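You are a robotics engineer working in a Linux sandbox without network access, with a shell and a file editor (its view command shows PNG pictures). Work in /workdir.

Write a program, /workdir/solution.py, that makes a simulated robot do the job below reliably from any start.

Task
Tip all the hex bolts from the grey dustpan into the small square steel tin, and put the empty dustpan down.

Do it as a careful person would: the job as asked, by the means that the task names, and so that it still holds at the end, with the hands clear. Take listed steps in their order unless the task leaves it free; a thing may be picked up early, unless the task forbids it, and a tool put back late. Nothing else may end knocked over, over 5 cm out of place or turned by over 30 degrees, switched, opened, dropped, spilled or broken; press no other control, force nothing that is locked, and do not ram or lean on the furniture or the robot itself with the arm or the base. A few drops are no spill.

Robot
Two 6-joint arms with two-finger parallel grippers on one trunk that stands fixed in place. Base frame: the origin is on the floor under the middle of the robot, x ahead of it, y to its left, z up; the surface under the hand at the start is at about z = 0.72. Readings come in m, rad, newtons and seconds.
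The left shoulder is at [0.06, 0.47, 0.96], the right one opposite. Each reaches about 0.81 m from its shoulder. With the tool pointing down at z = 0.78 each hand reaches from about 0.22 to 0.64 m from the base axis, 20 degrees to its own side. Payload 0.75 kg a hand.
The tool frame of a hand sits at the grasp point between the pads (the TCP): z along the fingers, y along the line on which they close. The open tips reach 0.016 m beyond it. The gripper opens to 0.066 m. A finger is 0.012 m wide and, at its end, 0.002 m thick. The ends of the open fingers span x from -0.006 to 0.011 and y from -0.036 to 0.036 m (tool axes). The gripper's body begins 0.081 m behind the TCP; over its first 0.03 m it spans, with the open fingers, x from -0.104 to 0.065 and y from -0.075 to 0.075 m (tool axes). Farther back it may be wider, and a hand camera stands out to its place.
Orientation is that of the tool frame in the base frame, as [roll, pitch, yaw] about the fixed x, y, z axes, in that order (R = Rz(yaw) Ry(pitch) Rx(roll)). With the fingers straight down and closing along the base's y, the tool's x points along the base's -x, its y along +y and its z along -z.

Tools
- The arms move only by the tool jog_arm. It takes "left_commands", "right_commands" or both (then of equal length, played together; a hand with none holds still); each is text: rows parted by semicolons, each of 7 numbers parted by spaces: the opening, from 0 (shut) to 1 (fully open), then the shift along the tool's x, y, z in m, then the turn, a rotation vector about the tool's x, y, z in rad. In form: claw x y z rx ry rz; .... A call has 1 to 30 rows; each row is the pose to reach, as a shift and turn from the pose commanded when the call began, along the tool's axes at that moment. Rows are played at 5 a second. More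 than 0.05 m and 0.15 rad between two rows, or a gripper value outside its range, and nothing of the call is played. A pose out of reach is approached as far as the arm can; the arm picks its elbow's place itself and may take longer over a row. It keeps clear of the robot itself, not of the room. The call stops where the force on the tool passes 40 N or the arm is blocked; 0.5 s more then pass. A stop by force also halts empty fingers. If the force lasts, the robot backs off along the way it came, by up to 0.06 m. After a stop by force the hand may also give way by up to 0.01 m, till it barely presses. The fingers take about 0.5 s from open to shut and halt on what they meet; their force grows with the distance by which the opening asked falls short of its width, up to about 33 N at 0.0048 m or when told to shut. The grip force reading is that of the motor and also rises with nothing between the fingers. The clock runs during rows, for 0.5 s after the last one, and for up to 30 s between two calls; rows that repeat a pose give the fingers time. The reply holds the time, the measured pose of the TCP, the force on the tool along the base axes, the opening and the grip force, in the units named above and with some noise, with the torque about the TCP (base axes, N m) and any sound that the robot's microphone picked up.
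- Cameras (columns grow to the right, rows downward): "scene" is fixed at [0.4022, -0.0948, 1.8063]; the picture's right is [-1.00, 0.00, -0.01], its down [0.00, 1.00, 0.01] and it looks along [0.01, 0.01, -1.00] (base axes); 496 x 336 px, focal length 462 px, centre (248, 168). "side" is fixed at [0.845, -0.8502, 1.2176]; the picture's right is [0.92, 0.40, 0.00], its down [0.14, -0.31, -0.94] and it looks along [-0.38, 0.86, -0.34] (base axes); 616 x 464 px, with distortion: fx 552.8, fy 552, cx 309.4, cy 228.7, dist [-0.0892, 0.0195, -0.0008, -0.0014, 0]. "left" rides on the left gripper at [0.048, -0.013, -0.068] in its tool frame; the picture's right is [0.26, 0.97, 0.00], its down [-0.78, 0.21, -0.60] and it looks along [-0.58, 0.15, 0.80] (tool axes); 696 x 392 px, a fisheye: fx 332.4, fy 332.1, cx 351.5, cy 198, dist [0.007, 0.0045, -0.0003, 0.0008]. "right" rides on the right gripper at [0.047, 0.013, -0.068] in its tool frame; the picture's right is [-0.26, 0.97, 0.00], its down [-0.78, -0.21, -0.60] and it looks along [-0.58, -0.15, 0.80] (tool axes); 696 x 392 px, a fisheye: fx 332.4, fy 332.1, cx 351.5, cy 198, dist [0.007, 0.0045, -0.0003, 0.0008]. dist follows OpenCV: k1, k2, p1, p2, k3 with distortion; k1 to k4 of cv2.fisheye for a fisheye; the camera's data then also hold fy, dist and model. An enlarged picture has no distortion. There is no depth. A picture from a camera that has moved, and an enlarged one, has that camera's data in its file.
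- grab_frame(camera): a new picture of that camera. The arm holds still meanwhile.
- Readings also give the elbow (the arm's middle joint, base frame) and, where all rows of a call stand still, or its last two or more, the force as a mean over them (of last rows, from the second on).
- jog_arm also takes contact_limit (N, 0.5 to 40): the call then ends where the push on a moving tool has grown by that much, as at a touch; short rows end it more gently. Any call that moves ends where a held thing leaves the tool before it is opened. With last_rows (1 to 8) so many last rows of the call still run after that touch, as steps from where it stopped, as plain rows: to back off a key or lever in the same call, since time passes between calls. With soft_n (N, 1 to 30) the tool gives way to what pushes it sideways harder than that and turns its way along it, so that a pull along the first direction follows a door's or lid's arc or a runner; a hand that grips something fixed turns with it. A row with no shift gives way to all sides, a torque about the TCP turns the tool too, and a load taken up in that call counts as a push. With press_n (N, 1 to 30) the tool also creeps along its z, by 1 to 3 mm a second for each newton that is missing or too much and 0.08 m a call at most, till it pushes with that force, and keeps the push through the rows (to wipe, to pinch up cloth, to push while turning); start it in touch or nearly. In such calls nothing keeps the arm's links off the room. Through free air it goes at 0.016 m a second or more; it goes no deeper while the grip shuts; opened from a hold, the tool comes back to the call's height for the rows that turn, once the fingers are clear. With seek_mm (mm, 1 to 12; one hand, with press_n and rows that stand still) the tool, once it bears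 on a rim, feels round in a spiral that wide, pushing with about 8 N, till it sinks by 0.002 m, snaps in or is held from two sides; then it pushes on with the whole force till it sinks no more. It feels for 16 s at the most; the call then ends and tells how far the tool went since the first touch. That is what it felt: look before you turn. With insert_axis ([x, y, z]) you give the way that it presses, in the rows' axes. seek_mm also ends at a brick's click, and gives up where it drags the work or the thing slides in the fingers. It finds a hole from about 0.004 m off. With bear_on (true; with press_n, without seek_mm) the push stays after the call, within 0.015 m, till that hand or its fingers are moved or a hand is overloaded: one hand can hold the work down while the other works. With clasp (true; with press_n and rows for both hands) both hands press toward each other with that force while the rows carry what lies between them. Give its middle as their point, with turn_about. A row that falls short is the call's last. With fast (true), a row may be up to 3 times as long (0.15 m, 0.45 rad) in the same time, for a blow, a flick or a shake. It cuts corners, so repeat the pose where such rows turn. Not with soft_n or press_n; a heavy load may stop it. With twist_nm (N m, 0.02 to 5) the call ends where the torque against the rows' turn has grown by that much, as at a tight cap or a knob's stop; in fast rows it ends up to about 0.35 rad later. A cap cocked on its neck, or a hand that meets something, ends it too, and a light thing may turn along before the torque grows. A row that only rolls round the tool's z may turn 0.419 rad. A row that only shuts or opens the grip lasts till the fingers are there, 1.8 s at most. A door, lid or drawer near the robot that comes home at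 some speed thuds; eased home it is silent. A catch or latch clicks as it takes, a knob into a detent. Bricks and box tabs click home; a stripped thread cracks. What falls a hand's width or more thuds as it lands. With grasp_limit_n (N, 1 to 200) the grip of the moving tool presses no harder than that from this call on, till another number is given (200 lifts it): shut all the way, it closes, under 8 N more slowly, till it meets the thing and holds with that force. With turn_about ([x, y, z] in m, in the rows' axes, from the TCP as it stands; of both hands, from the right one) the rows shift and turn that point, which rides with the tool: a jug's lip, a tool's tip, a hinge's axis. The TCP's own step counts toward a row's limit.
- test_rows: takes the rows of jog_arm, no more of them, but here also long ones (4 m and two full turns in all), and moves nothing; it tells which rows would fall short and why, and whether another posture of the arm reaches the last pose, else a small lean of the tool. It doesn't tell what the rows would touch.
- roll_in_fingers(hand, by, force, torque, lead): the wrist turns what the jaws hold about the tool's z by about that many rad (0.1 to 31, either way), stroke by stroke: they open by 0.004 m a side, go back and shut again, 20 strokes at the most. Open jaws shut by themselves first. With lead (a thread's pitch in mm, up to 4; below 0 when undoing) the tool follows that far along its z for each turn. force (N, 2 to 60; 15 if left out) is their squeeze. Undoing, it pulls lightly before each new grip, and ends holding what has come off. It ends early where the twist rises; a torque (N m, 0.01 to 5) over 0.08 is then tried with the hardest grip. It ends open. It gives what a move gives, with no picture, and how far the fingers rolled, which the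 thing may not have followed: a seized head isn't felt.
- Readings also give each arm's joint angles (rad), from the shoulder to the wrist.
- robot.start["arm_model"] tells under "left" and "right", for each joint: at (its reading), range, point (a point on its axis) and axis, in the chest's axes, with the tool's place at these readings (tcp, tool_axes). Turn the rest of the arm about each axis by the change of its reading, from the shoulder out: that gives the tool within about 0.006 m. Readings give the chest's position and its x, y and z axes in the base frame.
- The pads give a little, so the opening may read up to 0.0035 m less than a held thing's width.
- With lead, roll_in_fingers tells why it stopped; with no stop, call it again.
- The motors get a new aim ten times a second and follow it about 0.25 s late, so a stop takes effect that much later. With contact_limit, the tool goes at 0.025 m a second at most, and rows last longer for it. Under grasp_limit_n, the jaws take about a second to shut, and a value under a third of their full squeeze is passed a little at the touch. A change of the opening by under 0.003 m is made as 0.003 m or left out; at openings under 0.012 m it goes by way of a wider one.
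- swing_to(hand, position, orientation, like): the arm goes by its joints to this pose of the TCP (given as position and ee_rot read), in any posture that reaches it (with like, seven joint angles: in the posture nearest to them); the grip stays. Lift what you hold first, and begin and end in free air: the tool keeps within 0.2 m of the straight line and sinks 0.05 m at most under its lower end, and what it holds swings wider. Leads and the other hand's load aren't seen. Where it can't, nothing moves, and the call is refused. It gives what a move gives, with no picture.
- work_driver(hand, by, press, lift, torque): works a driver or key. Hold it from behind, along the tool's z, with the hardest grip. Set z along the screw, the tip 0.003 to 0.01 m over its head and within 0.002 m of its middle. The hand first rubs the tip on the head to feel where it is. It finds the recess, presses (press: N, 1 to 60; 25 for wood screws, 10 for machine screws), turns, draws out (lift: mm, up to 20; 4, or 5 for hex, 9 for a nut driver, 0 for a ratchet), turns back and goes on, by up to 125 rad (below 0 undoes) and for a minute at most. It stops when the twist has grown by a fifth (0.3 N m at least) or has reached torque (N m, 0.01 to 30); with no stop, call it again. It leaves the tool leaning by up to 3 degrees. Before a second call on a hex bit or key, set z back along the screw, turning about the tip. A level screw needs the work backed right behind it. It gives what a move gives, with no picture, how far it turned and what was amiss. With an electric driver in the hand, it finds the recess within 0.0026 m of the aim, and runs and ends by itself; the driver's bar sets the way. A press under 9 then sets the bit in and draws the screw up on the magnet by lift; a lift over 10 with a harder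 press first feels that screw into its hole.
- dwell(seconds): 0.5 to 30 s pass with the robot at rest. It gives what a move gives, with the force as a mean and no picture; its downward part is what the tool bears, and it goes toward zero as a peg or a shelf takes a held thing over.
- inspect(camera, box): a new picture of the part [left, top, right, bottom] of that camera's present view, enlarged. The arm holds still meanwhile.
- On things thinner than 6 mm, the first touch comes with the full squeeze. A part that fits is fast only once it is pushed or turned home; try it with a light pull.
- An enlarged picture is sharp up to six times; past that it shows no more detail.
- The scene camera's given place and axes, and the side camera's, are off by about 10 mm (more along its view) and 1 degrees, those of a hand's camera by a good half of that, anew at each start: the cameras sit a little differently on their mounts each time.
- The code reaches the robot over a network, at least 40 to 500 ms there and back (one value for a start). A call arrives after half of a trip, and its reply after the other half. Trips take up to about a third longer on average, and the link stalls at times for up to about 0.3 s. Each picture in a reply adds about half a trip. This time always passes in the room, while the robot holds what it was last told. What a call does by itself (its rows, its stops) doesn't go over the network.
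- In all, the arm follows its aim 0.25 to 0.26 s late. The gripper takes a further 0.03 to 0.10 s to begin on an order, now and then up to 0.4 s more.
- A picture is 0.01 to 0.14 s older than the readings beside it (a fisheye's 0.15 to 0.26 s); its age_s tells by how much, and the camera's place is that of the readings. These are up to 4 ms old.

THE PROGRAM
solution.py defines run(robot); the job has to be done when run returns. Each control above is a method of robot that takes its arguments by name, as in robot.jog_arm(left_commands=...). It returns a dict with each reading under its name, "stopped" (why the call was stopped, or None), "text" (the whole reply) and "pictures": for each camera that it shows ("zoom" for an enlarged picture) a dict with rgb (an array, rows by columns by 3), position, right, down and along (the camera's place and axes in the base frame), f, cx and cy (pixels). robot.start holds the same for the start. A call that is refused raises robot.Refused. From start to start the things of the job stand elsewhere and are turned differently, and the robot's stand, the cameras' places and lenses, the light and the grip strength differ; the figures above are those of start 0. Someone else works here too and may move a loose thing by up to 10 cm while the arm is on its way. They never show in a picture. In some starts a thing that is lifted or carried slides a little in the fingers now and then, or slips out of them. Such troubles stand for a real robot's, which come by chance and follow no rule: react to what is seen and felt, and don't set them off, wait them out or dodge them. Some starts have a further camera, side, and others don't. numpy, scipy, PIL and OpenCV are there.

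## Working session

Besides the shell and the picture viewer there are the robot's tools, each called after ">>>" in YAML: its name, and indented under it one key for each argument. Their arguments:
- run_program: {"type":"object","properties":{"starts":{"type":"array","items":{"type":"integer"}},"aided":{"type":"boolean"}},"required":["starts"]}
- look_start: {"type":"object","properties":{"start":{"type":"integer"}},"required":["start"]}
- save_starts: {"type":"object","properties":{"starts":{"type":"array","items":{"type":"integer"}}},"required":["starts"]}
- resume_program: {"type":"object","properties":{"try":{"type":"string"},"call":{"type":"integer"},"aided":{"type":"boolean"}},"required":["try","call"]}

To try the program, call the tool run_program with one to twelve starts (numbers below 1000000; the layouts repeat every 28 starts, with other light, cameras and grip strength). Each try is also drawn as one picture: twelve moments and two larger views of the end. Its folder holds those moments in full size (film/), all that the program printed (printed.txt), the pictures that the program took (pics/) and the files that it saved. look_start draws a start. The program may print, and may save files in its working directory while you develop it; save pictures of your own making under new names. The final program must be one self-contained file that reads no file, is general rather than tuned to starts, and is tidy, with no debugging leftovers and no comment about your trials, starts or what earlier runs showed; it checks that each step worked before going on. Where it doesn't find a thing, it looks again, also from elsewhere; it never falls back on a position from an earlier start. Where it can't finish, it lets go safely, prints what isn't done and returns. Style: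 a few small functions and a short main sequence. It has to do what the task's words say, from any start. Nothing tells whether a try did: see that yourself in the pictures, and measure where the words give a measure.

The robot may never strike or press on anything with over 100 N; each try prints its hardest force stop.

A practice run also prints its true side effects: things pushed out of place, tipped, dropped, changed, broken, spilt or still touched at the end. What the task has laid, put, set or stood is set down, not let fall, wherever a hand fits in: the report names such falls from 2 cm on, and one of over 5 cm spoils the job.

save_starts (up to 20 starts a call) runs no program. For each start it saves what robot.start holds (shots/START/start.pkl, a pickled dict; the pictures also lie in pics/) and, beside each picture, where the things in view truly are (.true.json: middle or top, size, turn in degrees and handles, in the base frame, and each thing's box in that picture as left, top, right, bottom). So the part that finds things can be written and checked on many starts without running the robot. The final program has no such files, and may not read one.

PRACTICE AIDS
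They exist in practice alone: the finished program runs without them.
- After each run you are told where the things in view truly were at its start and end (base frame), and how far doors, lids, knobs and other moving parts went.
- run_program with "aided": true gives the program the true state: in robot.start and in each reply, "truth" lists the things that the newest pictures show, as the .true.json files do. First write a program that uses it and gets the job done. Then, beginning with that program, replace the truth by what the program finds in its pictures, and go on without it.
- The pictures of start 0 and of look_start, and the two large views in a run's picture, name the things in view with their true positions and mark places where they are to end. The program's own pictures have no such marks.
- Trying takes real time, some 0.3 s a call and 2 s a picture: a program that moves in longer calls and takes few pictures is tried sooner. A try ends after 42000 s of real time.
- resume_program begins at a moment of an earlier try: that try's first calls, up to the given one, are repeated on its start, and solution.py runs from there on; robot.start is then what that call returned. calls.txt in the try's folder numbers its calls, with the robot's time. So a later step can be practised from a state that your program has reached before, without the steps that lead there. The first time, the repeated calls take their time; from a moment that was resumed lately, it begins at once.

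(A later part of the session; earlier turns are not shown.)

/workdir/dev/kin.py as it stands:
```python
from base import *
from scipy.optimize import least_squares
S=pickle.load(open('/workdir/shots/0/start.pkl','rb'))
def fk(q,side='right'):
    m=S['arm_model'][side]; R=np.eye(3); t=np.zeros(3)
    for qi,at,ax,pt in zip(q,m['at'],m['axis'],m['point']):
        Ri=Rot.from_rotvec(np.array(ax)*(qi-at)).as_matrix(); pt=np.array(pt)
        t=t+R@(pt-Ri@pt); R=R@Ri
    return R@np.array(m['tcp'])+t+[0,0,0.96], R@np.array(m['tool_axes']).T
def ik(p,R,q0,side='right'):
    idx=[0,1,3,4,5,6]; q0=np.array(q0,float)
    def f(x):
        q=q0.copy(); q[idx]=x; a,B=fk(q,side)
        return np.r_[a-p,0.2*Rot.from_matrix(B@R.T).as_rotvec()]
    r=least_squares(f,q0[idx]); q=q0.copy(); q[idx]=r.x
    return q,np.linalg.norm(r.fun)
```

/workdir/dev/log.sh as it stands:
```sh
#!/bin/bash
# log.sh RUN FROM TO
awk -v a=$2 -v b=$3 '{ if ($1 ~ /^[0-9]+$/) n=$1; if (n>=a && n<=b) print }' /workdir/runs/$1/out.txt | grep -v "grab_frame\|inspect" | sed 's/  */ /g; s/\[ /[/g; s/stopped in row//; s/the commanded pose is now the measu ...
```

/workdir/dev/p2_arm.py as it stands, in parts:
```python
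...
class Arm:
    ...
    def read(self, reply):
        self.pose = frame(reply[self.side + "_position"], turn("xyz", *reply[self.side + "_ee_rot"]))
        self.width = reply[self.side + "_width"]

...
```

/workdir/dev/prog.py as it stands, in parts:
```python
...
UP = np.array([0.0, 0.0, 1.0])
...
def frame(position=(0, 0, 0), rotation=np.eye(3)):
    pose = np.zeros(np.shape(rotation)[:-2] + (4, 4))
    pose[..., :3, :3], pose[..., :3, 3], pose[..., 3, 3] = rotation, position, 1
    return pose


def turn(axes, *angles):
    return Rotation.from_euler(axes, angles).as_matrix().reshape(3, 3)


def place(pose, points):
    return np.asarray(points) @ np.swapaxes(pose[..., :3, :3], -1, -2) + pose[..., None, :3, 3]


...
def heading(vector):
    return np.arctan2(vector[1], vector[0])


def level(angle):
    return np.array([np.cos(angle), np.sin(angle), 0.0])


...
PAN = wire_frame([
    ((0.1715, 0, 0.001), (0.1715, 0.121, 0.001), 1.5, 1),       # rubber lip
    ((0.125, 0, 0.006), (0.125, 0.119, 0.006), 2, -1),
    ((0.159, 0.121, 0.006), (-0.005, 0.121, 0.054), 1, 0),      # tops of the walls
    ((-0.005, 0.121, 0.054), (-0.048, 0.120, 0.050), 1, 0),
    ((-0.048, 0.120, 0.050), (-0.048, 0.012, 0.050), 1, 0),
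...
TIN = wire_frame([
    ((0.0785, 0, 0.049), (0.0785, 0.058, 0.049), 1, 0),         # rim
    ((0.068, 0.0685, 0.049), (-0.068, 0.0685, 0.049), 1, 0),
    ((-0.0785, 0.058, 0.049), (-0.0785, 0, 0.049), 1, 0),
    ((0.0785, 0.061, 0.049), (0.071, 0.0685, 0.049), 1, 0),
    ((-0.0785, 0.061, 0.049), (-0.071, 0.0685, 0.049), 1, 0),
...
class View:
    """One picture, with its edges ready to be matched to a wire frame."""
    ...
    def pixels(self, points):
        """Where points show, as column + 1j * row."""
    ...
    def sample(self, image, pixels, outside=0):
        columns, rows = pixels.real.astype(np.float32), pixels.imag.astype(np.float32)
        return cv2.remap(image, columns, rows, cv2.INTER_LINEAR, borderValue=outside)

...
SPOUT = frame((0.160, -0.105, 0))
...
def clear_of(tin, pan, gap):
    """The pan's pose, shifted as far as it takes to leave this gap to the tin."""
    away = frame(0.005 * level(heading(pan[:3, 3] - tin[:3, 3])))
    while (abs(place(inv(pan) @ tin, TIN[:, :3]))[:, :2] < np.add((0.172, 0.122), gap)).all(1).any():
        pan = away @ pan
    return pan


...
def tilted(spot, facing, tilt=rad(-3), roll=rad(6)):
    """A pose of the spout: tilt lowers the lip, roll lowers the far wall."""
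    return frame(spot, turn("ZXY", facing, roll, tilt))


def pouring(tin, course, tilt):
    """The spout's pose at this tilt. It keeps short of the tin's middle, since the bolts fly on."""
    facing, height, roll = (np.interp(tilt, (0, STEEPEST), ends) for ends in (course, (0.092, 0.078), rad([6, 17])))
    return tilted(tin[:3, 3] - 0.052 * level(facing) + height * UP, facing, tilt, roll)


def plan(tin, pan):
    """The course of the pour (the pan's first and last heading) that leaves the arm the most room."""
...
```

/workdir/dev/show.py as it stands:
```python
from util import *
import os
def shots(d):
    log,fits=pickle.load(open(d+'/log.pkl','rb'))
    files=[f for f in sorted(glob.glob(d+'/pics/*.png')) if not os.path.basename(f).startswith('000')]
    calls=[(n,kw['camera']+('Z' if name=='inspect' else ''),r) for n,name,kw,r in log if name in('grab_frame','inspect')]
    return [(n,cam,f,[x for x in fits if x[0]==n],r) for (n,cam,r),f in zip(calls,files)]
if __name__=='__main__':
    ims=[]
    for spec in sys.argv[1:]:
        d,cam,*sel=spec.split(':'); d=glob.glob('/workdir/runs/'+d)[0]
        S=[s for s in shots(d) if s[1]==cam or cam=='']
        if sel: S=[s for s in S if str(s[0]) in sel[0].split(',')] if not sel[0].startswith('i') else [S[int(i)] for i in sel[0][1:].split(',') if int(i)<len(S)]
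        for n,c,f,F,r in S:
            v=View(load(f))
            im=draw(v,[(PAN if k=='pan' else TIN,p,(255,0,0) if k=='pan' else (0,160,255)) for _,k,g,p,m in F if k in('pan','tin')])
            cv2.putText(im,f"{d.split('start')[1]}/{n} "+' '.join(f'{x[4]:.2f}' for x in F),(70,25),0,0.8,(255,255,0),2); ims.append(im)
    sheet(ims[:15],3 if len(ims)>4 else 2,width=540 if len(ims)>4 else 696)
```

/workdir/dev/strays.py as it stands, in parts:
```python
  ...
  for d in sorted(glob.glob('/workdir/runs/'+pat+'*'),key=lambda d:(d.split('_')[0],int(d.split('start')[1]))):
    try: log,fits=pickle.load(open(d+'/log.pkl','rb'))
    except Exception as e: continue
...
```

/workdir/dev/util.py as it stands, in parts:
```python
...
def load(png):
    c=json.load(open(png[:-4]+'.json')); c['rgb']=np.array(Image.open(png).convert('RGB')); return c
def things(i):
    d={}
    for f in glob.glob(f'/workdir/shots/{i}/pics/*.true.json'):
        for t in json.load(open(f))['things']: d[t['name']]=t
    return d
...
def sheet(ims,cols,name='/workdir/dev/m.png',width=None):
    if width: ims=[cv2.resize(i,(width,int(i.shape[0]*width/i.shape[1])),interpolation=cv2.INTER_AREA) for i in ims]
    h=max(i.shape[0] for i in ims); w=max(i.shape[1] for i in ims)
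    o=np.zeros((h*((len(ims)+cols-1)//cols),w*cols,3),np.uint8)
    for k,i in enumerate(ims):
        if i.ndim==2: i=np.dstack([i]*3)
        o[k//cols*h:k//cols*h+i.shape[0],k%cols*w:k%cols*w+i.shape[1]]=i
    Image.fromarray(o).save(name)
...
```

View /workdir/dev/m.png

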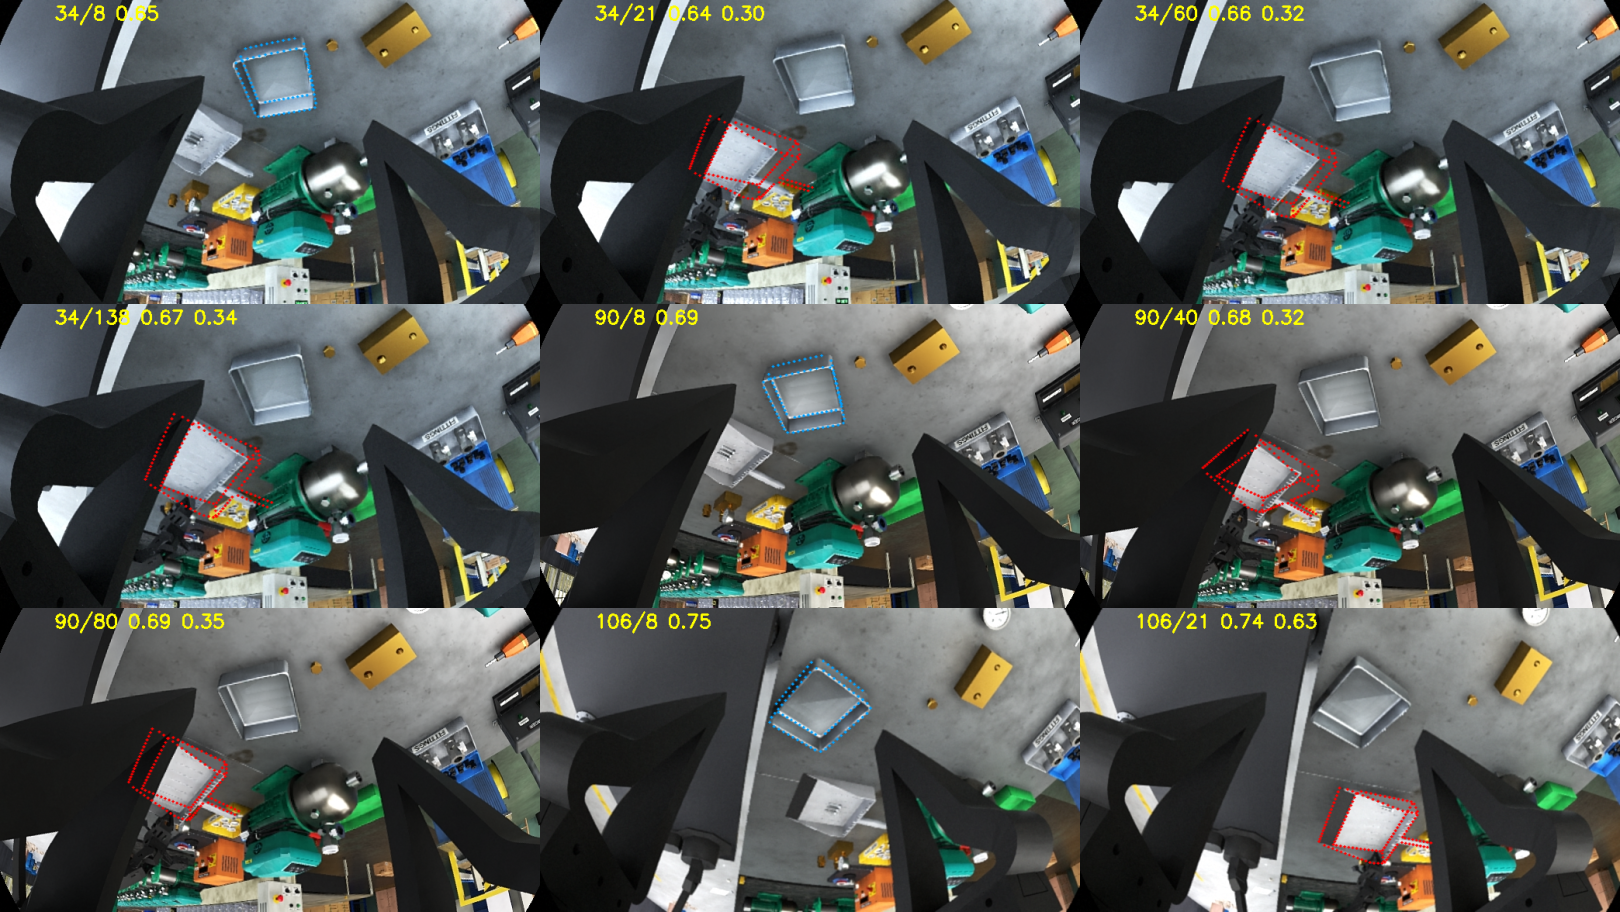

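```bash
cd /workdir/dev; cat util.py; cat t_plan.py; python3 - <<'E'
import json,glob
for s in (34,90,106,85):
    print(s, open(glob.glob(f'/workdir/runs/015_start{s}/pics/000_left.json')[0]).read()[:700].replace('\n',' ').replace('  ',''))
E
```

```text
from prog import *
import json,glob,pickle,time,sys
from PIL import Image
np.set_printoptions(precision=3,suppress=True,linewidth=170)
cv2.setNumThreads(1)
def load(png):
    c=json.load(open(png[:-4]+'.json')); c['rgb']=np.array(Image.open(png).convert('RGB')); return c
def things(i):
    d={}
    for f in glob.glob(f'/workdir/shots/{i}/pics/*.true.json'):
        for t in json.load(open(f))['things']: d[t['name']]=t
    return d
def draw(view,items,scale=1):
    im=cv2.resize(view.camera['rgb'],None,fx=scale,fy=scale,interpolation=cv2.INTER_CUBIC).copy()
    for shape,pose,col in items:
        for z in view.pixels(place(pose,shape[:,:3])):
            if abs(z)<3000: cv2.circle(im,(int(((z.real+.5)*scale-.5)*16),int(((z.imag+.5)*scale-.5)*16)),20,col,-1,cv2.LINE_AA,4)
    return im
def sheet(ims,cols,name='/workdir/dev/m.png',width=None):
    if width: ims=[cv2.resize(i,(width,int(i.shape[0]*width/i.shape[1])),interpolation=cv2.INTER_AREA) for i in ims]
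    h=max(i.shape[0] for i in ims); w=max(i.shape[1] for i in ims)
    o=np.zeros((h*((len(ims)+cols-1)//cols),w*cols,3),np.uint8)
    for k,i in enumerate(ims):
        if i.ndim==2: i=np.dstack([i]*3)
        o[k//cols*h:k//cols*h+i.shape[0],k%cols*w:k%cols*w+i.shape[1]]=i
    Image.fromarray(o).save(name)
def ypr(p): return Rotation.from_matrix(p[:3,:3]).as_euler('ZYX',degrees=True)
from util import *
import kin, prog
from multiprocessing import Pool
def margins(tin,home,course):
    poses = np.array([prog.pouring(tin, course, tilt) for tilt in np.linspace(0,STEEPEST,6)])@inv(SPOUT)
    wrists, (x, _, z) = place(poses @ GRIP, [(0, 0, -0.2)])[:, 0], place(poses, HULL).T
    bend = ((poses[-1] @ GRIP)[:3, 3] - wrists[-1]) @ level(heading(wrists[-1] - SHOULDER) - np.pi / 2)
    return np.array([norm(wrists - SHOULDER, axis=1).max(), norm(wrists - SHOULDER, axis=1).min(), bend, np.maximum(x - 0.2, z - 0.86).min(), np.maximum(home[0, 3] + 0.195 - x, z - 1.01).min(), z[5:].min()])
def one(i):
    t=things(i); pan=frame((*t['dustpan']['centre'][:2],.72),turn('z',np.pi)); tin=frame((*t['drip tray']['centre'][:2],.72))
    c=prog.plan(tin,pan); q=np.array([0.7,0.06,0,1.39,0,1.7,0.69]); qs=[]
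    for p in np.linspace(0,STEEPEST,6):
        H=prog.pouring(tin,c,p)@inv(SPOUT)@GRIP; q,e=kin.ik(H[:3,3],H[:3,:3],q); qs.append(q)
    qs=np.array(qs)
    return f"{i:2d} {pan[0,3]:.2f} {tin[:2,3].round(2)} {np.degrees(c).round()} {(1000*margins(tin,pan,c)).astype(int)} el {qs[:,3].min():.1f} {qs[:,3].max():.1f} q4 {qs[-1,4]:.1f} q5 {qs[:,5].min():.1f} {qs[:,5].max():.1f} q6 {qs[[0,-1],6].round(1)} "
if __name__=='__main__':
    print('\n'.join(Pool(4).map(one,range(28))))
34 {"position": [0.2907, 0.0913, 1.0931], "right": [-0.2551, 0.9669, 0.0125], "down": [0.7791, 0.1978, 0.5948], "along": [0.5726, 0.1614, -0.8037], "f": 332.4, "cx": 351.5, "cy": 198.0, "fy": 332.1, "dist": [0.007, 0.0045, -0.0003, 0.0008], "model": "fisheye", "age_s": 0.247}
90 {"position": [0.295, 0.0798, 1.0927], "right": [-0.2555, 0.9667, 0.0132], "down": [0.7791, 0.1977, 0.5949], "along": [0.5724, 0.1622, -0.8037], "f": 332.4, "cx": 351.5, "cy": 198.0, "fy": 332.1, "dist": [0.007, 0.0045, -0.0003, 0.0008], "model": "fisheye", "age_s": 0.189}
106 {"position": [0.232, 0.0643, 1.131], "right": [-0.2568, 0.9664, 0.013], "down": [0.7785, 0.1989, 0.5953], "along": [0.5726, 0.163, -0.8035], "f": 332.4, "cx": 351.5, "cy": 198.0, "fy": 332.1, "dist": [0.007, 0.0045, -0.0003, 0.0008], "model": "fisheye", "age_s": 0.201}
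85 {"position": [0.3054, 0.0205, 1.0914], "right": [-0.2535, 0.9673, 0.0134], "down": [0.7821, 0.1968, 0.5912], "along": [0.5692, 0.1604, -0.8064], "f": 332.4, "cx": 351.5, "cy": 198.0, "fy": 332.1, "dist": [0.007, 0.0045, -0.0003, 0.0008], "model": "fisheye", "age_s": 0.17}
```

```bash
cd /workdir/dev; cat > t_aim.py <<'E'
from show import *
import prog
# finger masks per run
masks=[]
for d in sorted(glob.glob('/workdir/runs/01[45]_start*')):
    fs=sorted(glob.glob(d+'/pics/*_left.png'))
    g=np.max([load(f)['rgb'].mean(2) for f in fs],0)
    m=(cv2.GaussianBlur(g,(0,0),1.5)<75).astype(np.uint8)
    m=cv2.morphologyEx(m,cv2.MORPH_OPEN,np.ones((7,7),np.uint8))
    masks.append((d,m,load(fs[0])))
M=np.mean([m for _,m,_ in masks],0)
sheet([(m*255) for _,m,_ in masks[:23]]+[(M*255).astype(np.uint8)],6,width=260)
np.save('/tmp/M.npy',M); pickle.dump(masks[0][2],open('/tmp/cam.pkl','wb'))
E
OMP_NUM_THREADS=1 python3 t_aim.py
```

```text
(no output)
```

View /workdir/dev/m.png

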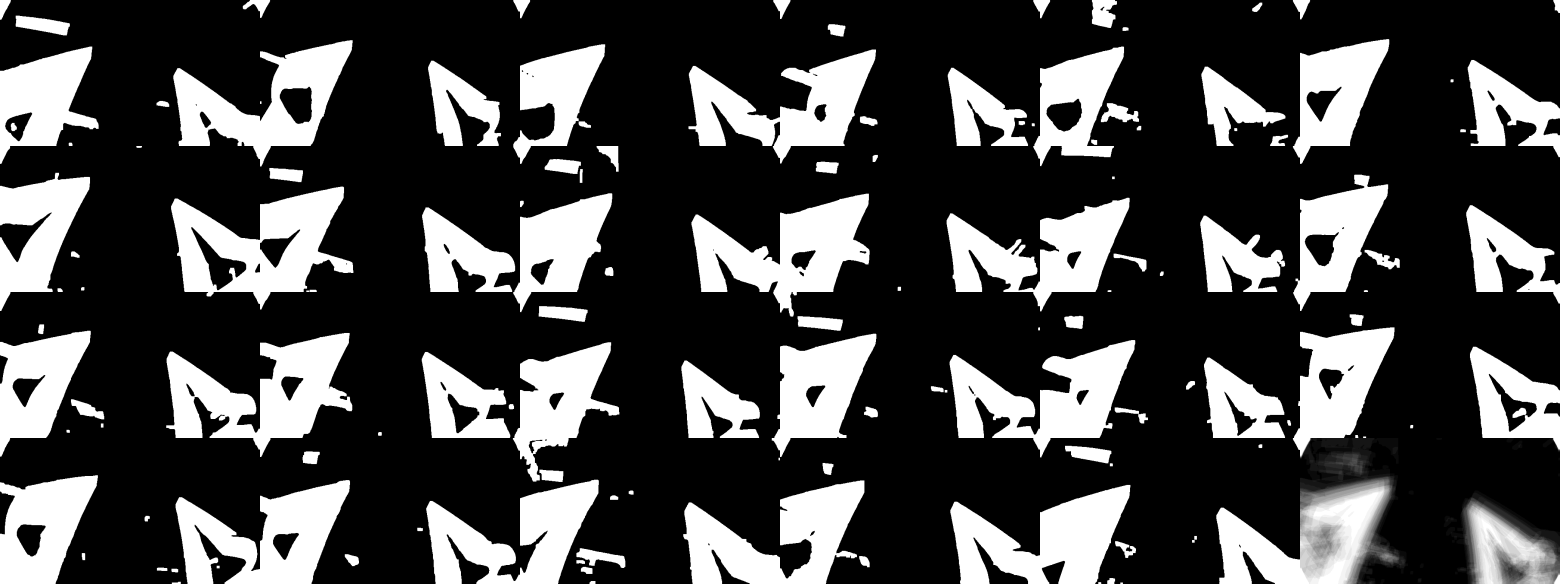

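```bash
cd /workdir/dev; cat > t_aim.py <<'E'
from util import *
import prog, itertools
cam=load(sorted(glob.glob('/workdir/runs/015_start34/pics/*_left.png'))[0])
m=np.zeros((392,696),np.uint8)
cv2.fillPoly(m,[np.array([(0,150),(250,100),(247,140),(135,392),(0,392)]),np.array([(445,150),(696,300),(696,392),(485,392)])],1)
m=np.pad(m,100,constant_values=1)
free=cv2.distanceTransform(1-m,cv2.DIST_L2,5)-cv2.distanceTransform(m,cv2.DIST_L2,5)
V=View(cam)
L=[]
for i in range(28):
    t=things(i); pan=frame((*t['dustpan']['centre'][:2],.72),turn('z',np.pi)); tin=frame((*t['drip tray']['centre'][:2],.72),turn('z',rad(t['drip tray']['yaw'])))
    c=prog.plan(tin,pan)
    spot=(clear_of(tin, frame((-0.02, 0, 0)) @ pan, 0.045) @ SPOUT)[:3, 3]
    P=[tilted(spot+0.10*UP,np.pi)@inv(SPOUT)]+[pouring(tin,c,a)@inv(SPOUT) for a in rad([0,9])]
    L.append((i,tin,pan,[place(tin,TIN[:,:3])]+[place(p,PAN[PAN[:,0]>-0.05,:3]) for p in P]))
def margin(rule):
    out=[]
    for i,tin,pan,S in L:
        eye,point=rule(tin[:3,3],pan)
        along=(point-eye)/norm(point-eye); right=level(heading(along)+np.pi/2)
        V.eye=eye; V.axes=np.array([right,np.cross(along,right),along])
        r=[]
        for s in S:
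            z=V.pixels(s); r.append(free[np.clip(z.imag+100,0,591).astype(int),np.clip(z.real+100,0,895).astype(int)].min())
        out.append(r)
    return np.array(out)
old=lambda t,p:(np.maximum(t+(-.22,.27,.45),(.2,-1,0)),t+(.03,-.09,.12))
o=margin(old); print('old',o.min(0),np.sort(o.min(1))[:8])
R=[]
for ex,ey,w,u,z in itertools.product((-.22,-.17,-.12),(.27,),(0.2,.3,.4,.5,.6),(0,0.05,0.1,.15),(0.04,.08,.12,.16,.2)):
    rule=lambda t,p:(np.maximum(t+(ex,ey,.45),(.2,-1,0)),(1-w)*t+w*place(p,[(u,0,0)])[0]+z*UP)
    o=margin(rule); R.append((o.min(),(ex,ey,w,u,z),o.min(0),np.sort(o.min(1))[:6]))
for r in sorted(R,key=lambda r:-r[0])[:14]: print(*r)
for r in sorted([r for r in R if r[1][0]==-.22],key=lambda r:-r[0])[:6]: print(*r)
E
OMP_NUM_THREADS=1 python3 t_aim.py
```

```text
old [ 22.969 -24.166 -19.394 -21.788] [-24.166 -21.788 -15.    -11.588  -7.194  -7.194  -7.194  -5.197]
-1.0 (-0.17, 0.27, 0.5, 0, 0.04) [ 1.    18.975  1.    -1.   ] [-1.     1.     3.    11.197 11.788 12.788]
-1.0 (-0.17, 0.27, 0.6, 0, 0.04) [ 3.197 21.172  1.    -1.   ] [-1.     1.     3.197  8.    10.188 10.788]
-1.0 (-0.12, 0.27, 0.5, 0, 0.04) [ 7.194 20.772  1.    -1.   ] [-1.     3.     7.194  9.    11.788 13.984]
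-1.0 (-0.12, 0.27, 0.6, 0, 0.04) [13.181 20.375  1.    -1.   ] [-1.     1.     8.     8.788 10.984 11.984]
-2.0 (-0.22, 0.27, 0.3, 0, 0.04) [13.     8.591  1.    -2.   ] [-2.     6.     8.591 10.197 12.384 13.   ]
-2.0 (-0.22, 0.27, 0.4, 0, 0.04) [ 7.991 14.984  1.4   -2.   ] [-2.     4.197  7.991 10.788 11.984 15.184]
-2.0 (-0.22, 0.27, 0.5, 0, 0.04) [-2.    19.378  1.    -1.   ] [-2.    -1.     3.    10.    11.    11.788]
-2.0 (-0.22, 0.27, 0.6, 0, 0.04) [-2.    22.772  1.    -1.   ] [-2.    -1.     1.     4.     9.391 12.   ]
-2.0 (-0.17, 0.27, 0.3, 0, 0.04) [17.394 12.384  1.    -2.   ] [-2.     6.    10.197 12.384 15.181 15.981]
-2.0 (-0.17, 0.27, 0.4, 0, 0.04) [ 8.197 15.981  1.4   -2.   ] [-2.     4.197  8.197 11.984 15.378 16.   ]
-2.0 (-0.12, 0.27, 0.3, 0, 0.04) [16.984 18.975  1.    -2.   ] [-2.     6.    10.    10.197 16.984 18.575]
-2.0 (-0.12, 0.27, 0.4, 0, 0.04) [ 9.788 20.375  1.4   -2.   ] [-2.     4.197  9.394  9.788 10.984 17.378]
-3.0 (-0.22, 0.27, 0.4, 0, 0.08) [ 5.     8.591 -2.    -3.   ] [-3.     2.     5.     8.788  9.197 10.788]
-3.0 (-0.17, 0.27, 0.4, 0, 0.08) [ 6.197  9.391 -2.    -3.   ] [-3.     2.     6.197  8.788  9.197 10.188]
-2.0 (-0.22, 0.27, 0.3, 0, 0.04) [13.     8.591  1.    -2.   ] [-2.     6.     8.591 10.197 12.384 13.   ]
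-2.0 (-0.22, 0.27, 0.4, 0, 0.04) [ 7.991 14.984  1.4   -2.   ] [-2.     4.197  7.991 10.788 11.984 15.184]
-2.0 (-0.22, 0.27, 0.5, 0, 0.04) [-2.    19.378  1.    -1.   ] [-2.    -1.     3.    10.    11.    11.788]
-2.0 (-0.22, 0.27, 0.6, 0, 0.04) [-2.    22.772  1.    -1.   ] [-2.    -1.     1.     4.     9.391 12.   ]
-3.0 (-0.22, 0.27, 0.4, 0, 0.08) [ 5.     8.591 -2.    -3.   ] [-3.     2.     5.     8.788  9.197 10.788]
-3.1969 (-0.22, 0.27, 0.5, 0, 0.08) [ 3.597 12.984 -2.    -3.197] [-3.197  1.     3.597  9.391  9.788  9.788]
```

```bash
cd /workdir/dev; sed -i 's/^for ex,ey,w,u,z in .*/for ex,ey,w,u,z in itertools.product((-.22,-.2,-.17),(.24,.27),(0.25,.3,.35,.4),(0,),(-.04,0,0.04)):/' t_aim.py; OMP_NUM_THREADS=1 python3 t_aim.py | head -12; ./log.sh 015_start87 15 28 200; echo; ./log.sh 015_start30 24 40 200;  echo; ./log.sh 015_start110 20 35 200; OMP_NUM_THREADS=1 python3 lie.py 015 | head -60
```

```text
old [ 22.969 -24.166 -19.394 -21.788] [-24.166 -21.788 -15.    -11.588  -7.194  -7.194  -7.194  -5.197]
4.0 (-0.22, 0.27, 0.4, 0, -0.04) [ 5.394 25.166  5.     4.   ] [ 4.     5.394  8.    10.591 13.591 13.984]
4.0 (-0.2, 0.27, 0.4, 0, -0.04) [ 8.    25.566  5.     4.   ] [ 4.     8.     8.    11.984 12.984 15.591]
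4.0 (-0.17, 0.27, 0.4, 0, -0.04) [13.    27.363  5.     4.   ] [ 4.     8.    13.    13.181 13.788 15.788]
3.0 (-0.22, 0.27, 0.35, 0, -0.04) [ 9.591 22.969  5.     3.   ] [ 3.     9.197  9.591 13.591 14.984 16.197]
3.0 (-0.2, 0.27, 0.35, 0, -0.04) [10.984 23.369  5.     3.   ] [ 3.     9.197 10.984 14.788 14.984 17.984]
3.0 (-0.17, 0.27, 0.35, 0, -0.04) [14. 25.  5.  3.] [ 3.     9.197 14.    14.984 16.788 17.   ]
2.0 (-0.22, 0.27, 0.3, 0, -0.04) [13.788 17.     4.394  2.   ] [ 2.    10.591 13.788 14.    17.394 19.394]
2.0 (-0.22, 0.27, 0.4, 0, 0) [ 7.197 20.772  3.     2.   ] [ 2.     7.     7.197  8.394 11.197 12.   ]
2.0 (-0.2, 0.27, 0.3, 0, -0.04) [15.    17.     4.394  2.   ] [ 2.    10.591 14.    15.    17.788 21.   ]
2.0 (-0.2, 0.27, 0.4, 0, 0) [ 9.    21.172  3.     2.   ] [ 2.     7.     9.    10.591 11.588 13.394]
2.0 (-0.17, 0.27, 0.3, 0, -0.04) [16.984 17.     4.394  2.   ] [ 2.    10.591 14.    16.984 20.788 21.   ]
 15 22.9 take r [596 -368 748] w55.9 | pan[598 -250 752] y-180.0 t0 f0.72 b[100 -390 10][100 -370 10][100 -350 10]
 16 24.6 take r [597 -368 748] w2.7 | pan[599 -255 752] y180.0 t0 f0.72 b[101 -393 10][101 -372 10][101 -353 10]
 17 26.8 gather r [584 -372 754] w3.0 | pan[584 -256 756] y-180.0 t2 f0.717 b[86 -395 16][86 -374 15][86 -355 15]
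 18 28.1 gather r [593 -370 780] w3.5 | pan[597 -254 778] y179.0 t3 f0.739 b[99 -392 37][99 -372 37][100 -352 36]
 19 31.3 gather r [582 -333 897] w3.5 | pan[581 -232 834] y-180.0 t31 f0.74 b[94 -267 44][97 -255 38][55 -255 37]
 20 33.9 gather r [582 -366 864] w3.5 | pan[587 -250 849] y178.0 t8 f0.798 b[102 -263 93][106 -250 92][64 -248 93]
 fit pan 0.64 at[574 -266 826] ypr[176 0 11] d[21 -9 -22][-3 1 -10]
 spots 0.03
 23 37.8 run_up r [532 -375 891] w0.0 | pan[565 -296 752] y177.0 t0 f0.72 b[85 -304 10][89 -293 10][46 -291 10] STOP  9 (right hand): the held thing left the tool; 
Starting over:  9 (right hand): the held thing left the tool; 
 24 39.4 clear_hands r [532 -375 890] w46.4 | pan[565 -296 752] y177.0 t0 f0.72 b[85 -304 10][89 -293 10][46 -291 10]
 25 43.0 clear_hands l [328 458 1081] w65.9 | pan[565 -296 752] y177.0 t0 f0.72 b[85 -304 10][89 -293 10][46 -291 10]
 26 46.0 clear_hands r [330 -460 1078] w46.4 | pan[565 -296 752] y177.0 t0 f0.72 b[85 -304 10][89 -293 10][46 -291 10]
 fit tin 0.80 at[461 108 718] ypr[14 1 0] d[-1 0 -2][-1 0 0]
 spots 0.01

 24 50.8 run_up r [541 -378 894] w3.6 | pan[541 -257 890] y173.0 t29 f0.767 b[-4 -173 125][-40 -168 145][-75 -164 163]
 25 52.1 run_up r [538 -377 878] w3.6 | pan[537 -256 875] y174.0 t31 f0.746 b[-12 -172 110][-46 -168 130][-81 -164 150]
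 course [120. 120.]
 26 55.5 pour r [543 -371 853] w3.6 | pan[535 -252 842] y178.0 t11 f0.775 b[-3 -168 81][-43 -166 86][-83 -165 90]
 27 56.9 pour r [547 -370 873] w3.6 | pan[541 -250 862] y178.0 t9 f0.803 b[5 -166 102][-35 -163 105][-75 -162 107]
 28 63.1 pour r [504 -314 895] w3.6 | pan[608 -253 884] y119.0 t10 f0.824 b[154 -245 124][135 -209 123][115 -174 121]
 29 64.4 pour r [504 -313 881] w3.6 | pan[609 -253 872] y118.0 t9 f0.819 b[155 -245 112][137 -209 113][118 -173 112]
 fit pan 0.58 at[617 -261 857] ypr[120 1 14] d[29 -42 -24][-4 4 -2]
 31 68.2 pour r [473 -282 853] w3.6 | pan[575 -218 846] y122.0 t10 f0.78 b[122 -206 91][101 -171 88][80 -137 83]
 32 69.8 pour r [476 -278 873] w3.6 | pan[578 -213 871] y122.0 t8 f0.81 b[125 -199 122][105 -165 119][84 -131 114]
 fit pan 0.62 at[589 -226 856] ypr[125 7 9] d[3 -3 0][0 -1 1]
 34 73.1 pour r [473 -269 897] w3.6 | pan[575 -204 892] y122.0 t12 f0.815 b[123 -192 141][102 -158 135][81 -125 127]
 fit pan 0.59 at[589 -220 875] ypr[125 11 11] d[2 -1 0][0 0 0]
 36 77.6 pour r [480 -195 1010] w2.9 | pan[567 -118 983] y141.0 t47 f0.814 b[41 -39 149][-32 49 9][-50 54 8]
 37 78.7 pour r [477 -192 998] w2.9 | pan[565 -117 969] y142.0 t48 f0.796 b[40 -42 132][-32 49 9][-50 54 8]
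 fit pan 0.60 at[593 -156 951] ypr[148 43 28] d[0 0 -7][1 1 5]
 39 84.1 pour r [466 -248 921] w2.9 | pan[570 -188 910] y120.0 t18 f0.816 b[57 -77 124][-32 49 9][-50 54 8]
 40 85.5 pour r [468 -254 934] w3.2 | pan[573 -194 921] y120.0 t17 f0.828 b[62 -84 136][-32 49 9][-50 54 8]

 fit pan 0.64 at[548 -244 768] ypr[177 0 12] d[-1 -36 -43][-6 -5 -3]
 spots 0.02
 22 39.5 run_up r [526 -385 889] w3.6 | pan[513 -263 868] y171.0 t30 f0.742 b[70 -293 106][71 -277 103][37 -271 123]
 course [125. 150.]
 23 42.4 pour r [533 -379 861] w3.6 | pan[521 -257 833] y176.0 t10 f0.765 b[86 -287 75][87 -271 72][47 -267 77]
 24 43.6 pour r [535 -379 875] w3.6 | pan[525 -256 846] y175.0 t9 f0.786 b[92 -286 89][93 -271 86][53 -266 90]
 25 48.9 pour r [420 -187 891] w3.9 | pan[507 -99 863] y126.0 t7 f0.81 b[136 -183 110][149 -173 107][126 -140 107]
 fit pan 0.63 at[514 -89 817] ypr[127 0 5] d[5 14 3][0 -3 1]
 27 51.2 pour r [424 -198 903] w3.9 | pan[510 -110 869] y127.0 t11 f0.803 b[138 -195 113][150 -185 109][127 -153 107]
 fit pan 0.62 at[517 -103 822] ypr[128 2 8] d[0 -2 -2][0 0 0]
 29 53.8 pour r [442 -194 928] w3.9 | pan[522 -103 890] y131.0 t14 f0.808 b[149 -185 134][161 -175 130][135 -144 124]
 fit pan 0.57 at[532 -101 842] ypr[132 7 9] d[1 -5 -1][0 0 0]
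 31 57.9 pour r [515 -112 1026] w2.6 | pan[557 -8 970] y174.0 t52 f0.789 b[30 -2 10][85 -35 126][-23 11 8]
 fit pan 0.57 at[597 -32 926] ypr[171 45 18] d[13 -22 3][3 -5 6]
 33 63.4 pour r [431 -148 958] w2.6 | pan[503 -58 909] y136.0 t22 f0.802 b[30 -2 10][51 -43 112][-23 11 8]
 34 65.7 put_down r [425 -165 877] w2.6 | pan[497 -68 840] y132.0 t11 f0.785 b[30 -2 10][46 -39 79][-23 11 8]
 35 71.0 put_down r [546 -367 885] w2.6 | pan[519 -250 849] y-177.0 t11 f0.781 b[30 -2 10][-47 -270 79][-23 11 8]
015_start110 [(-22, -94, 0), (-23, -109, 0), (16, -112, -4)] -> [None, (108, -105, 1), None]
```

```bash
cd /workdir/dev; cp p1_vision.py p1_vision_v015.py; cp p2_arm.py p2_arm_v015.py; cp p3_task.py p3_task_v015.py
cat strays.py; cat > t_stray.py <<'E'
from show import *
from multiprocessing import Pool
def one(d):
    try: S=shots(d)
    except Exception as e: return None
    sc=[s for s in S if s[1]=='scene']
    tins=[(s,[x for x in s[3] if x[1]=='tin'][-1][3]) for s in sc if any(x[1]=='tin' for x in s[3])]
    pans=[(s,[x for x in s[3] if x[1]=='pan'][-1][3]) for s in sc if any(x[1]=='pan' and x[4]>.45 for x in s[3])]
    if len(tins)<2 or len(pans)<2: return None
    a,b=View(load(pans[0][0][2])),View(load(pans[-1][0][2]))
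    log,_=pickle.load(open(d+'/log.pkl','rb'))
    return d,a.grey,b.grey,load(pans[0][0][2]),tins[0][1],tins[-1][1],pans[0][1],pans[-1][1]
if __name__=='__main__':
    R=[r for r in Pool(4).map(one,sorted(glob.glob('/workdir/runs/01[2-5]_start*'))) if r]
    pickle.dump(R,open('/tmp/stray.pkl','wb'))
    ims=[]
    for d,a,b,cam,*P in R:
        x=b-a; x-=np.median(x)
        im=np.clip(128+400*x,0,255).astype(np.uint8)[40:330,60:380].copy(); cv2.putText(im,d.split('/')[-1],(4,14),0,.5,255,1); ims.append(im)
    print(len(ims)); sheet(ims[-40:],8,width=200)
E
OMP_NUM_THREADS=1 python3 t_stray.py; for b in 012 013 014; do OMP_NUM_THREADS=1 python3 strays.py $b | grep OUT; done
```

```text
from util import *
for pat in sys.argv[1:]:
  for d in sorted(glob.glob('/workdir/runs/'+pat+'*'),key=lambda d:(d.split('_')[0],int(d.split('start')[1]))):
    try: log,fits=pickle.load(open(d+'/log.pkl','rb'))
    except Exception as e: continue
    T={}; out=[]; prev=None; pt=0; gone=[False]*3
    for n,name,kw,r in log:
        C={}
        for t in r.get('truth') or []: C.setdefault(t['name'],[]).append(t)
        T.update(C)
        if len(C.get('hex bolt',[]))==3 and 'drip tray' in T and 'dustpan' in T:
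            tin=T['drip tray'][0]; P=frame((*tin['centre'][:2],.72),turn('z',rad(tin['yaw']))); W=np.array([b['centre'] for b in C['hex bolt']]); B=place(inv(P),W)
            t=T['dustpan'][0]['tilt']; pc=np.array(T['dustpan'][0]['centre'])
            for i in range(3):
                if not gone[i] and W[i,2]<0.75 and T['dustpan'][0]['foot_top_z'][0]>0.745:
                    gone[i]=True; ok=abs(B[i,0])<.078 and abs(B[i,1])<.068
                    out.append(f"{n}:{pt}-{t}{'' if ok else ' OUT'+str((1000*(W[i]-P[:3,3])).astype(int))}")
            pt=t
    print(d.split('/')[-1],out)
43
012_start19 ['39:41-51', '50:96-66 OUT[ -15 -179 -716]', '50:96-66']
013_start40 ['104:74-83', '108:93-101 OUT[-33 174   5]', '108:93-101']
013_start50 ['109:94-94 OUT[-125   66  -33]', '109:94-94 OUT[-122   52   19]', '110:94-103 OUT[-84  59   6]']
013_start53 ['104:72-82', '107:92-92 OUT[ 19 120  18]', '107:92-92']
013_start54 ['108:92-102 OUT[-537   73 -605]', '108:92-102 OUT[-586  361 -371]', '108:92-102']
014_start57 ['33:13-61', '73:13-61', '73:13-61 OUT[-66 132   6]']
```

View /workdir/dev/m.png

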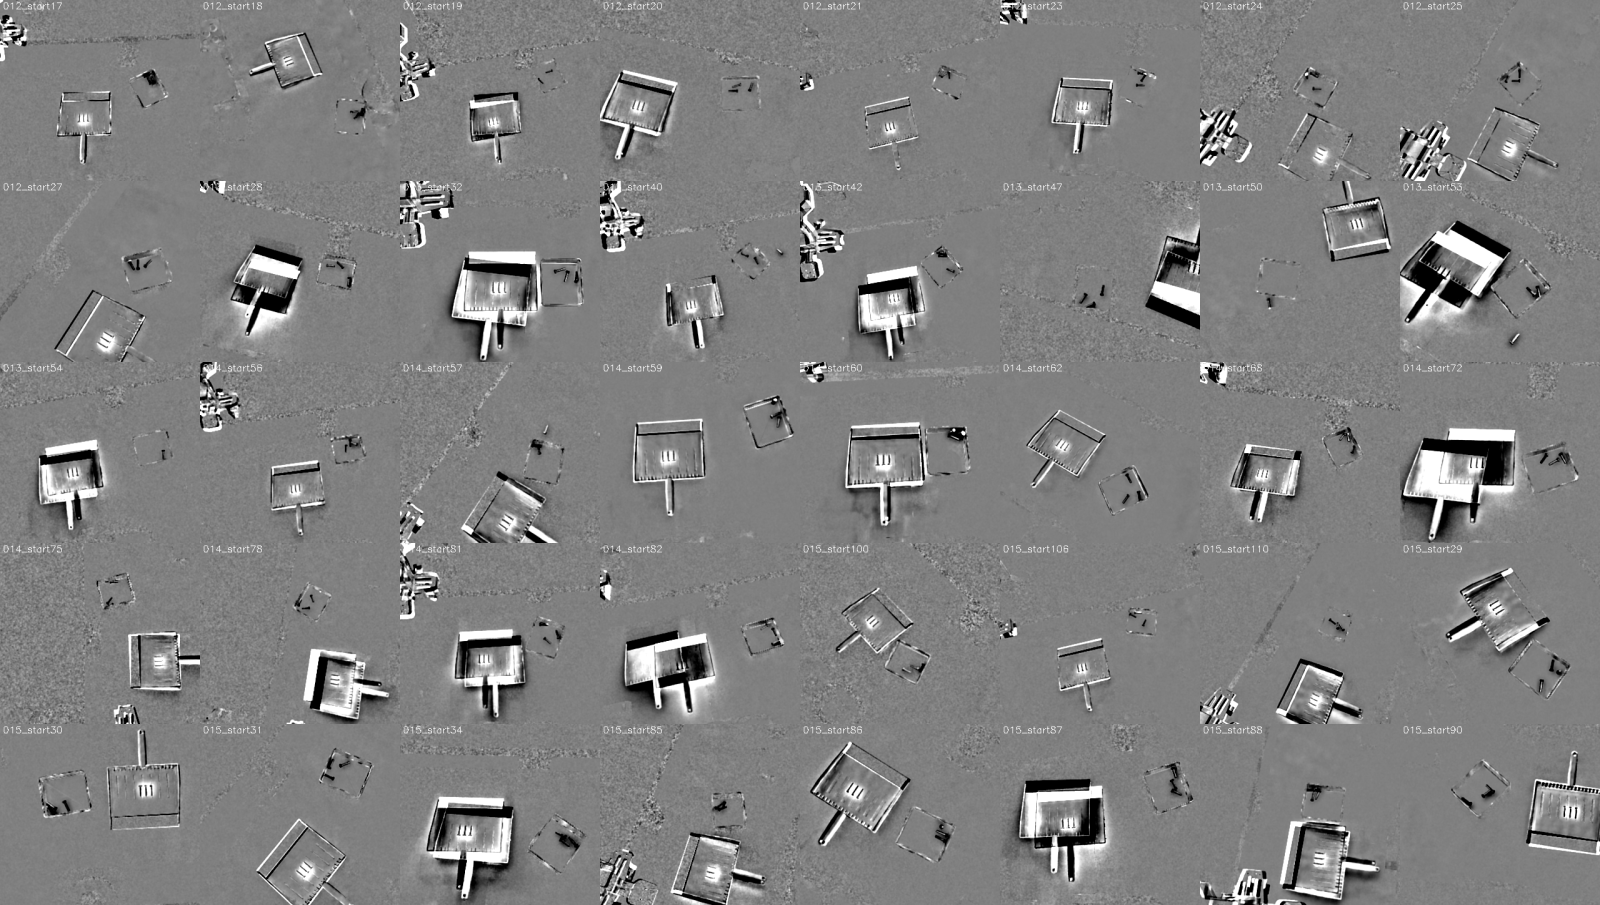

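```bash
cd /workdir/dev; cat > t_stray2.py <<'E'
from util import *
R=pickle.load(open('/tmp/stray.pkl','rb')); out=[]
for d,a,b,cam,t0,t1,p0,p1 in R:
    v=View(cam)
    x,y=np.mgrid[-0.2:0.2:0.002,-0.2:0.2:0.002]
    bench=place(t1,np.dstack([x,y,0*x]))
    change=v.sample(cv2.GaussianBlur(b-a,(0,0),1.0)-cv2.GaussianBlur(b-a,(0,0),6),v.pixels(bench))
    for pose,half in ((t0,(.095,.085)),(t1,(.095,.085)),(p0,(.2,.15)),(p1,(.2,.15))):
        change[(abs(place(inv(pose),bench))[...,:2]<half).all(-1)]=0
    change[bench[...,0]<0.22]=0
    out.append((round(float(abs(change).max()),2),d.split('/')[-1]))
print(sorted(out,reverse=True))
E
OMP_NUM_THREADS=1 python3 t_stray2.py
```

```text
[(0.46, '014_start68'), (0.32, '015_start85'), (0.31, '012_start15'), (0.3, '012_start24'), (0.28, '013_start53'), (0.25, '014_start82'), (0.24, '014_start56'), (0.24, '013_start40'), (0.21, '012_start25'), (0.21, '012_start17'), (0.2, '014_start81'), (0.2, '012_start27'), (0.19, '014_start59'), (0.19, '014_start57'), (0.19, '013_start50'), (0.17, '015_start87'), (0.16, '015_start31'), (0.16, '015_start110'), (0.16, '014_start75'), (0.16, '014_start72'), (0.16, '012_start18'), (0.15, '015_start34'), (0.15, '013_start28'), (0.15, '012_start23'), (0.14, '015_start88'), (0.14, '014_start60'), (0.12, '015_start30'), (0.11, '012_start21'), (0.1, '014_start78'), (0.1, '013_start47'), (0.09, '013_start42'), (0.08, '013_start54'), (0.08, '013_start32'), (0.07, '015_start29'), (0.07, '012_start19'), (0.07, '012_start16'), (0.06, '015_start90'), (0.06, '015_start100'), (0.06, '014_start62'), (0.06, '012_start11'), (0.05, '015_start86'), (0.05, '012_start20'), (0.02, '015_start106')]
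```

```bash
cd /workdir/dev; cat > t_stray2.py <<'E'
from util import *
R=pickle.load(open('/tmp/stray.pkl','rb')); out=[]
for d,a,b,cam,t0,t1,p0,p1 in R:
    v=View(cam)
    x,y=np.mgrid[-0.2:0.2:0.002,-0.2:0.2:0.002]
    bench=place(t1,np.dstack([x,y,0*x+0.03]))
    D=b-a
    change=v.sample(cv2.GaussianBlur(D,(0,0),1.0)-cv2.medianBlur(D,5)*0-cv2.GaussianBlur(D,(0,0),4),v.pixels(bench))
    for pose,half in ((t0,(.1,.09)),(t1,(.1,.09)),(p0,(.2,.15)),(p1,(.2,.15))):
        change[(abs(place(inv(pose),bench))[...,:2]<half).all(-1)]=0
    change[bench[...,0]<0.24]=0
    k=np.unravel_index(abs(change).argmax(),change.shape)
    out.append((round(float(abs(change).max()),2),d.split('/')[-1],bench[k][:2].round(2).tolist(),np.round([x[k],y[k]],2).tolist()))
for o in sorted(out,reverse=True)[:16]: print(o)
E
OMP_NUM_THREADS=1 python3 t_stray2.py
```

```text
(0.27, '013_start53', [0.55, 0.02], [-0.13, -0.12])
(0.21, '013_start40', [0.37, 0.23], [0.09, 0.15])
(0.17, '014_start57', [0.46, 0.06], [-0.12, -0.02])
(0.14, '012_start18', [0.29, 0.03], [0.13, -0.05])
(0.12, '015_start87', [0.3, -0.01], [-0.18, -0.08])
(0.12, '014_start68', [0.27, -0.03], [-0.14, 0.02])
(0.1, '015_start85', [0.63, 0.17], [-0.16, 0.19])
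(0.1, '012_start15', [0.27, 0.0], [0.07, -0.12])
(0.09, '014_start56', [0.31, -0.05], [0.09, -0.11])
(0.09, '013_start28', [0.28, 0.03], [0.0, 0.13])
(0.08, '012_start24', [0.26, -0.16], [-0.12, -0.11])
(0.07, '012_start17', [0.26, -0.0], [0.2, -0.01])
(0.05, '015_start31', [0.28, -0.04], [-0.2, -0.1])
(0.05, '015_start100', [0.82, -0.14], [0.2, 0.19])
(0.05, '014_start75', [0.24, -0.1], [0.12, 0.18])
(0.05, '012_start21', [0.24, 0.01], [-0.18, -0.0])
```

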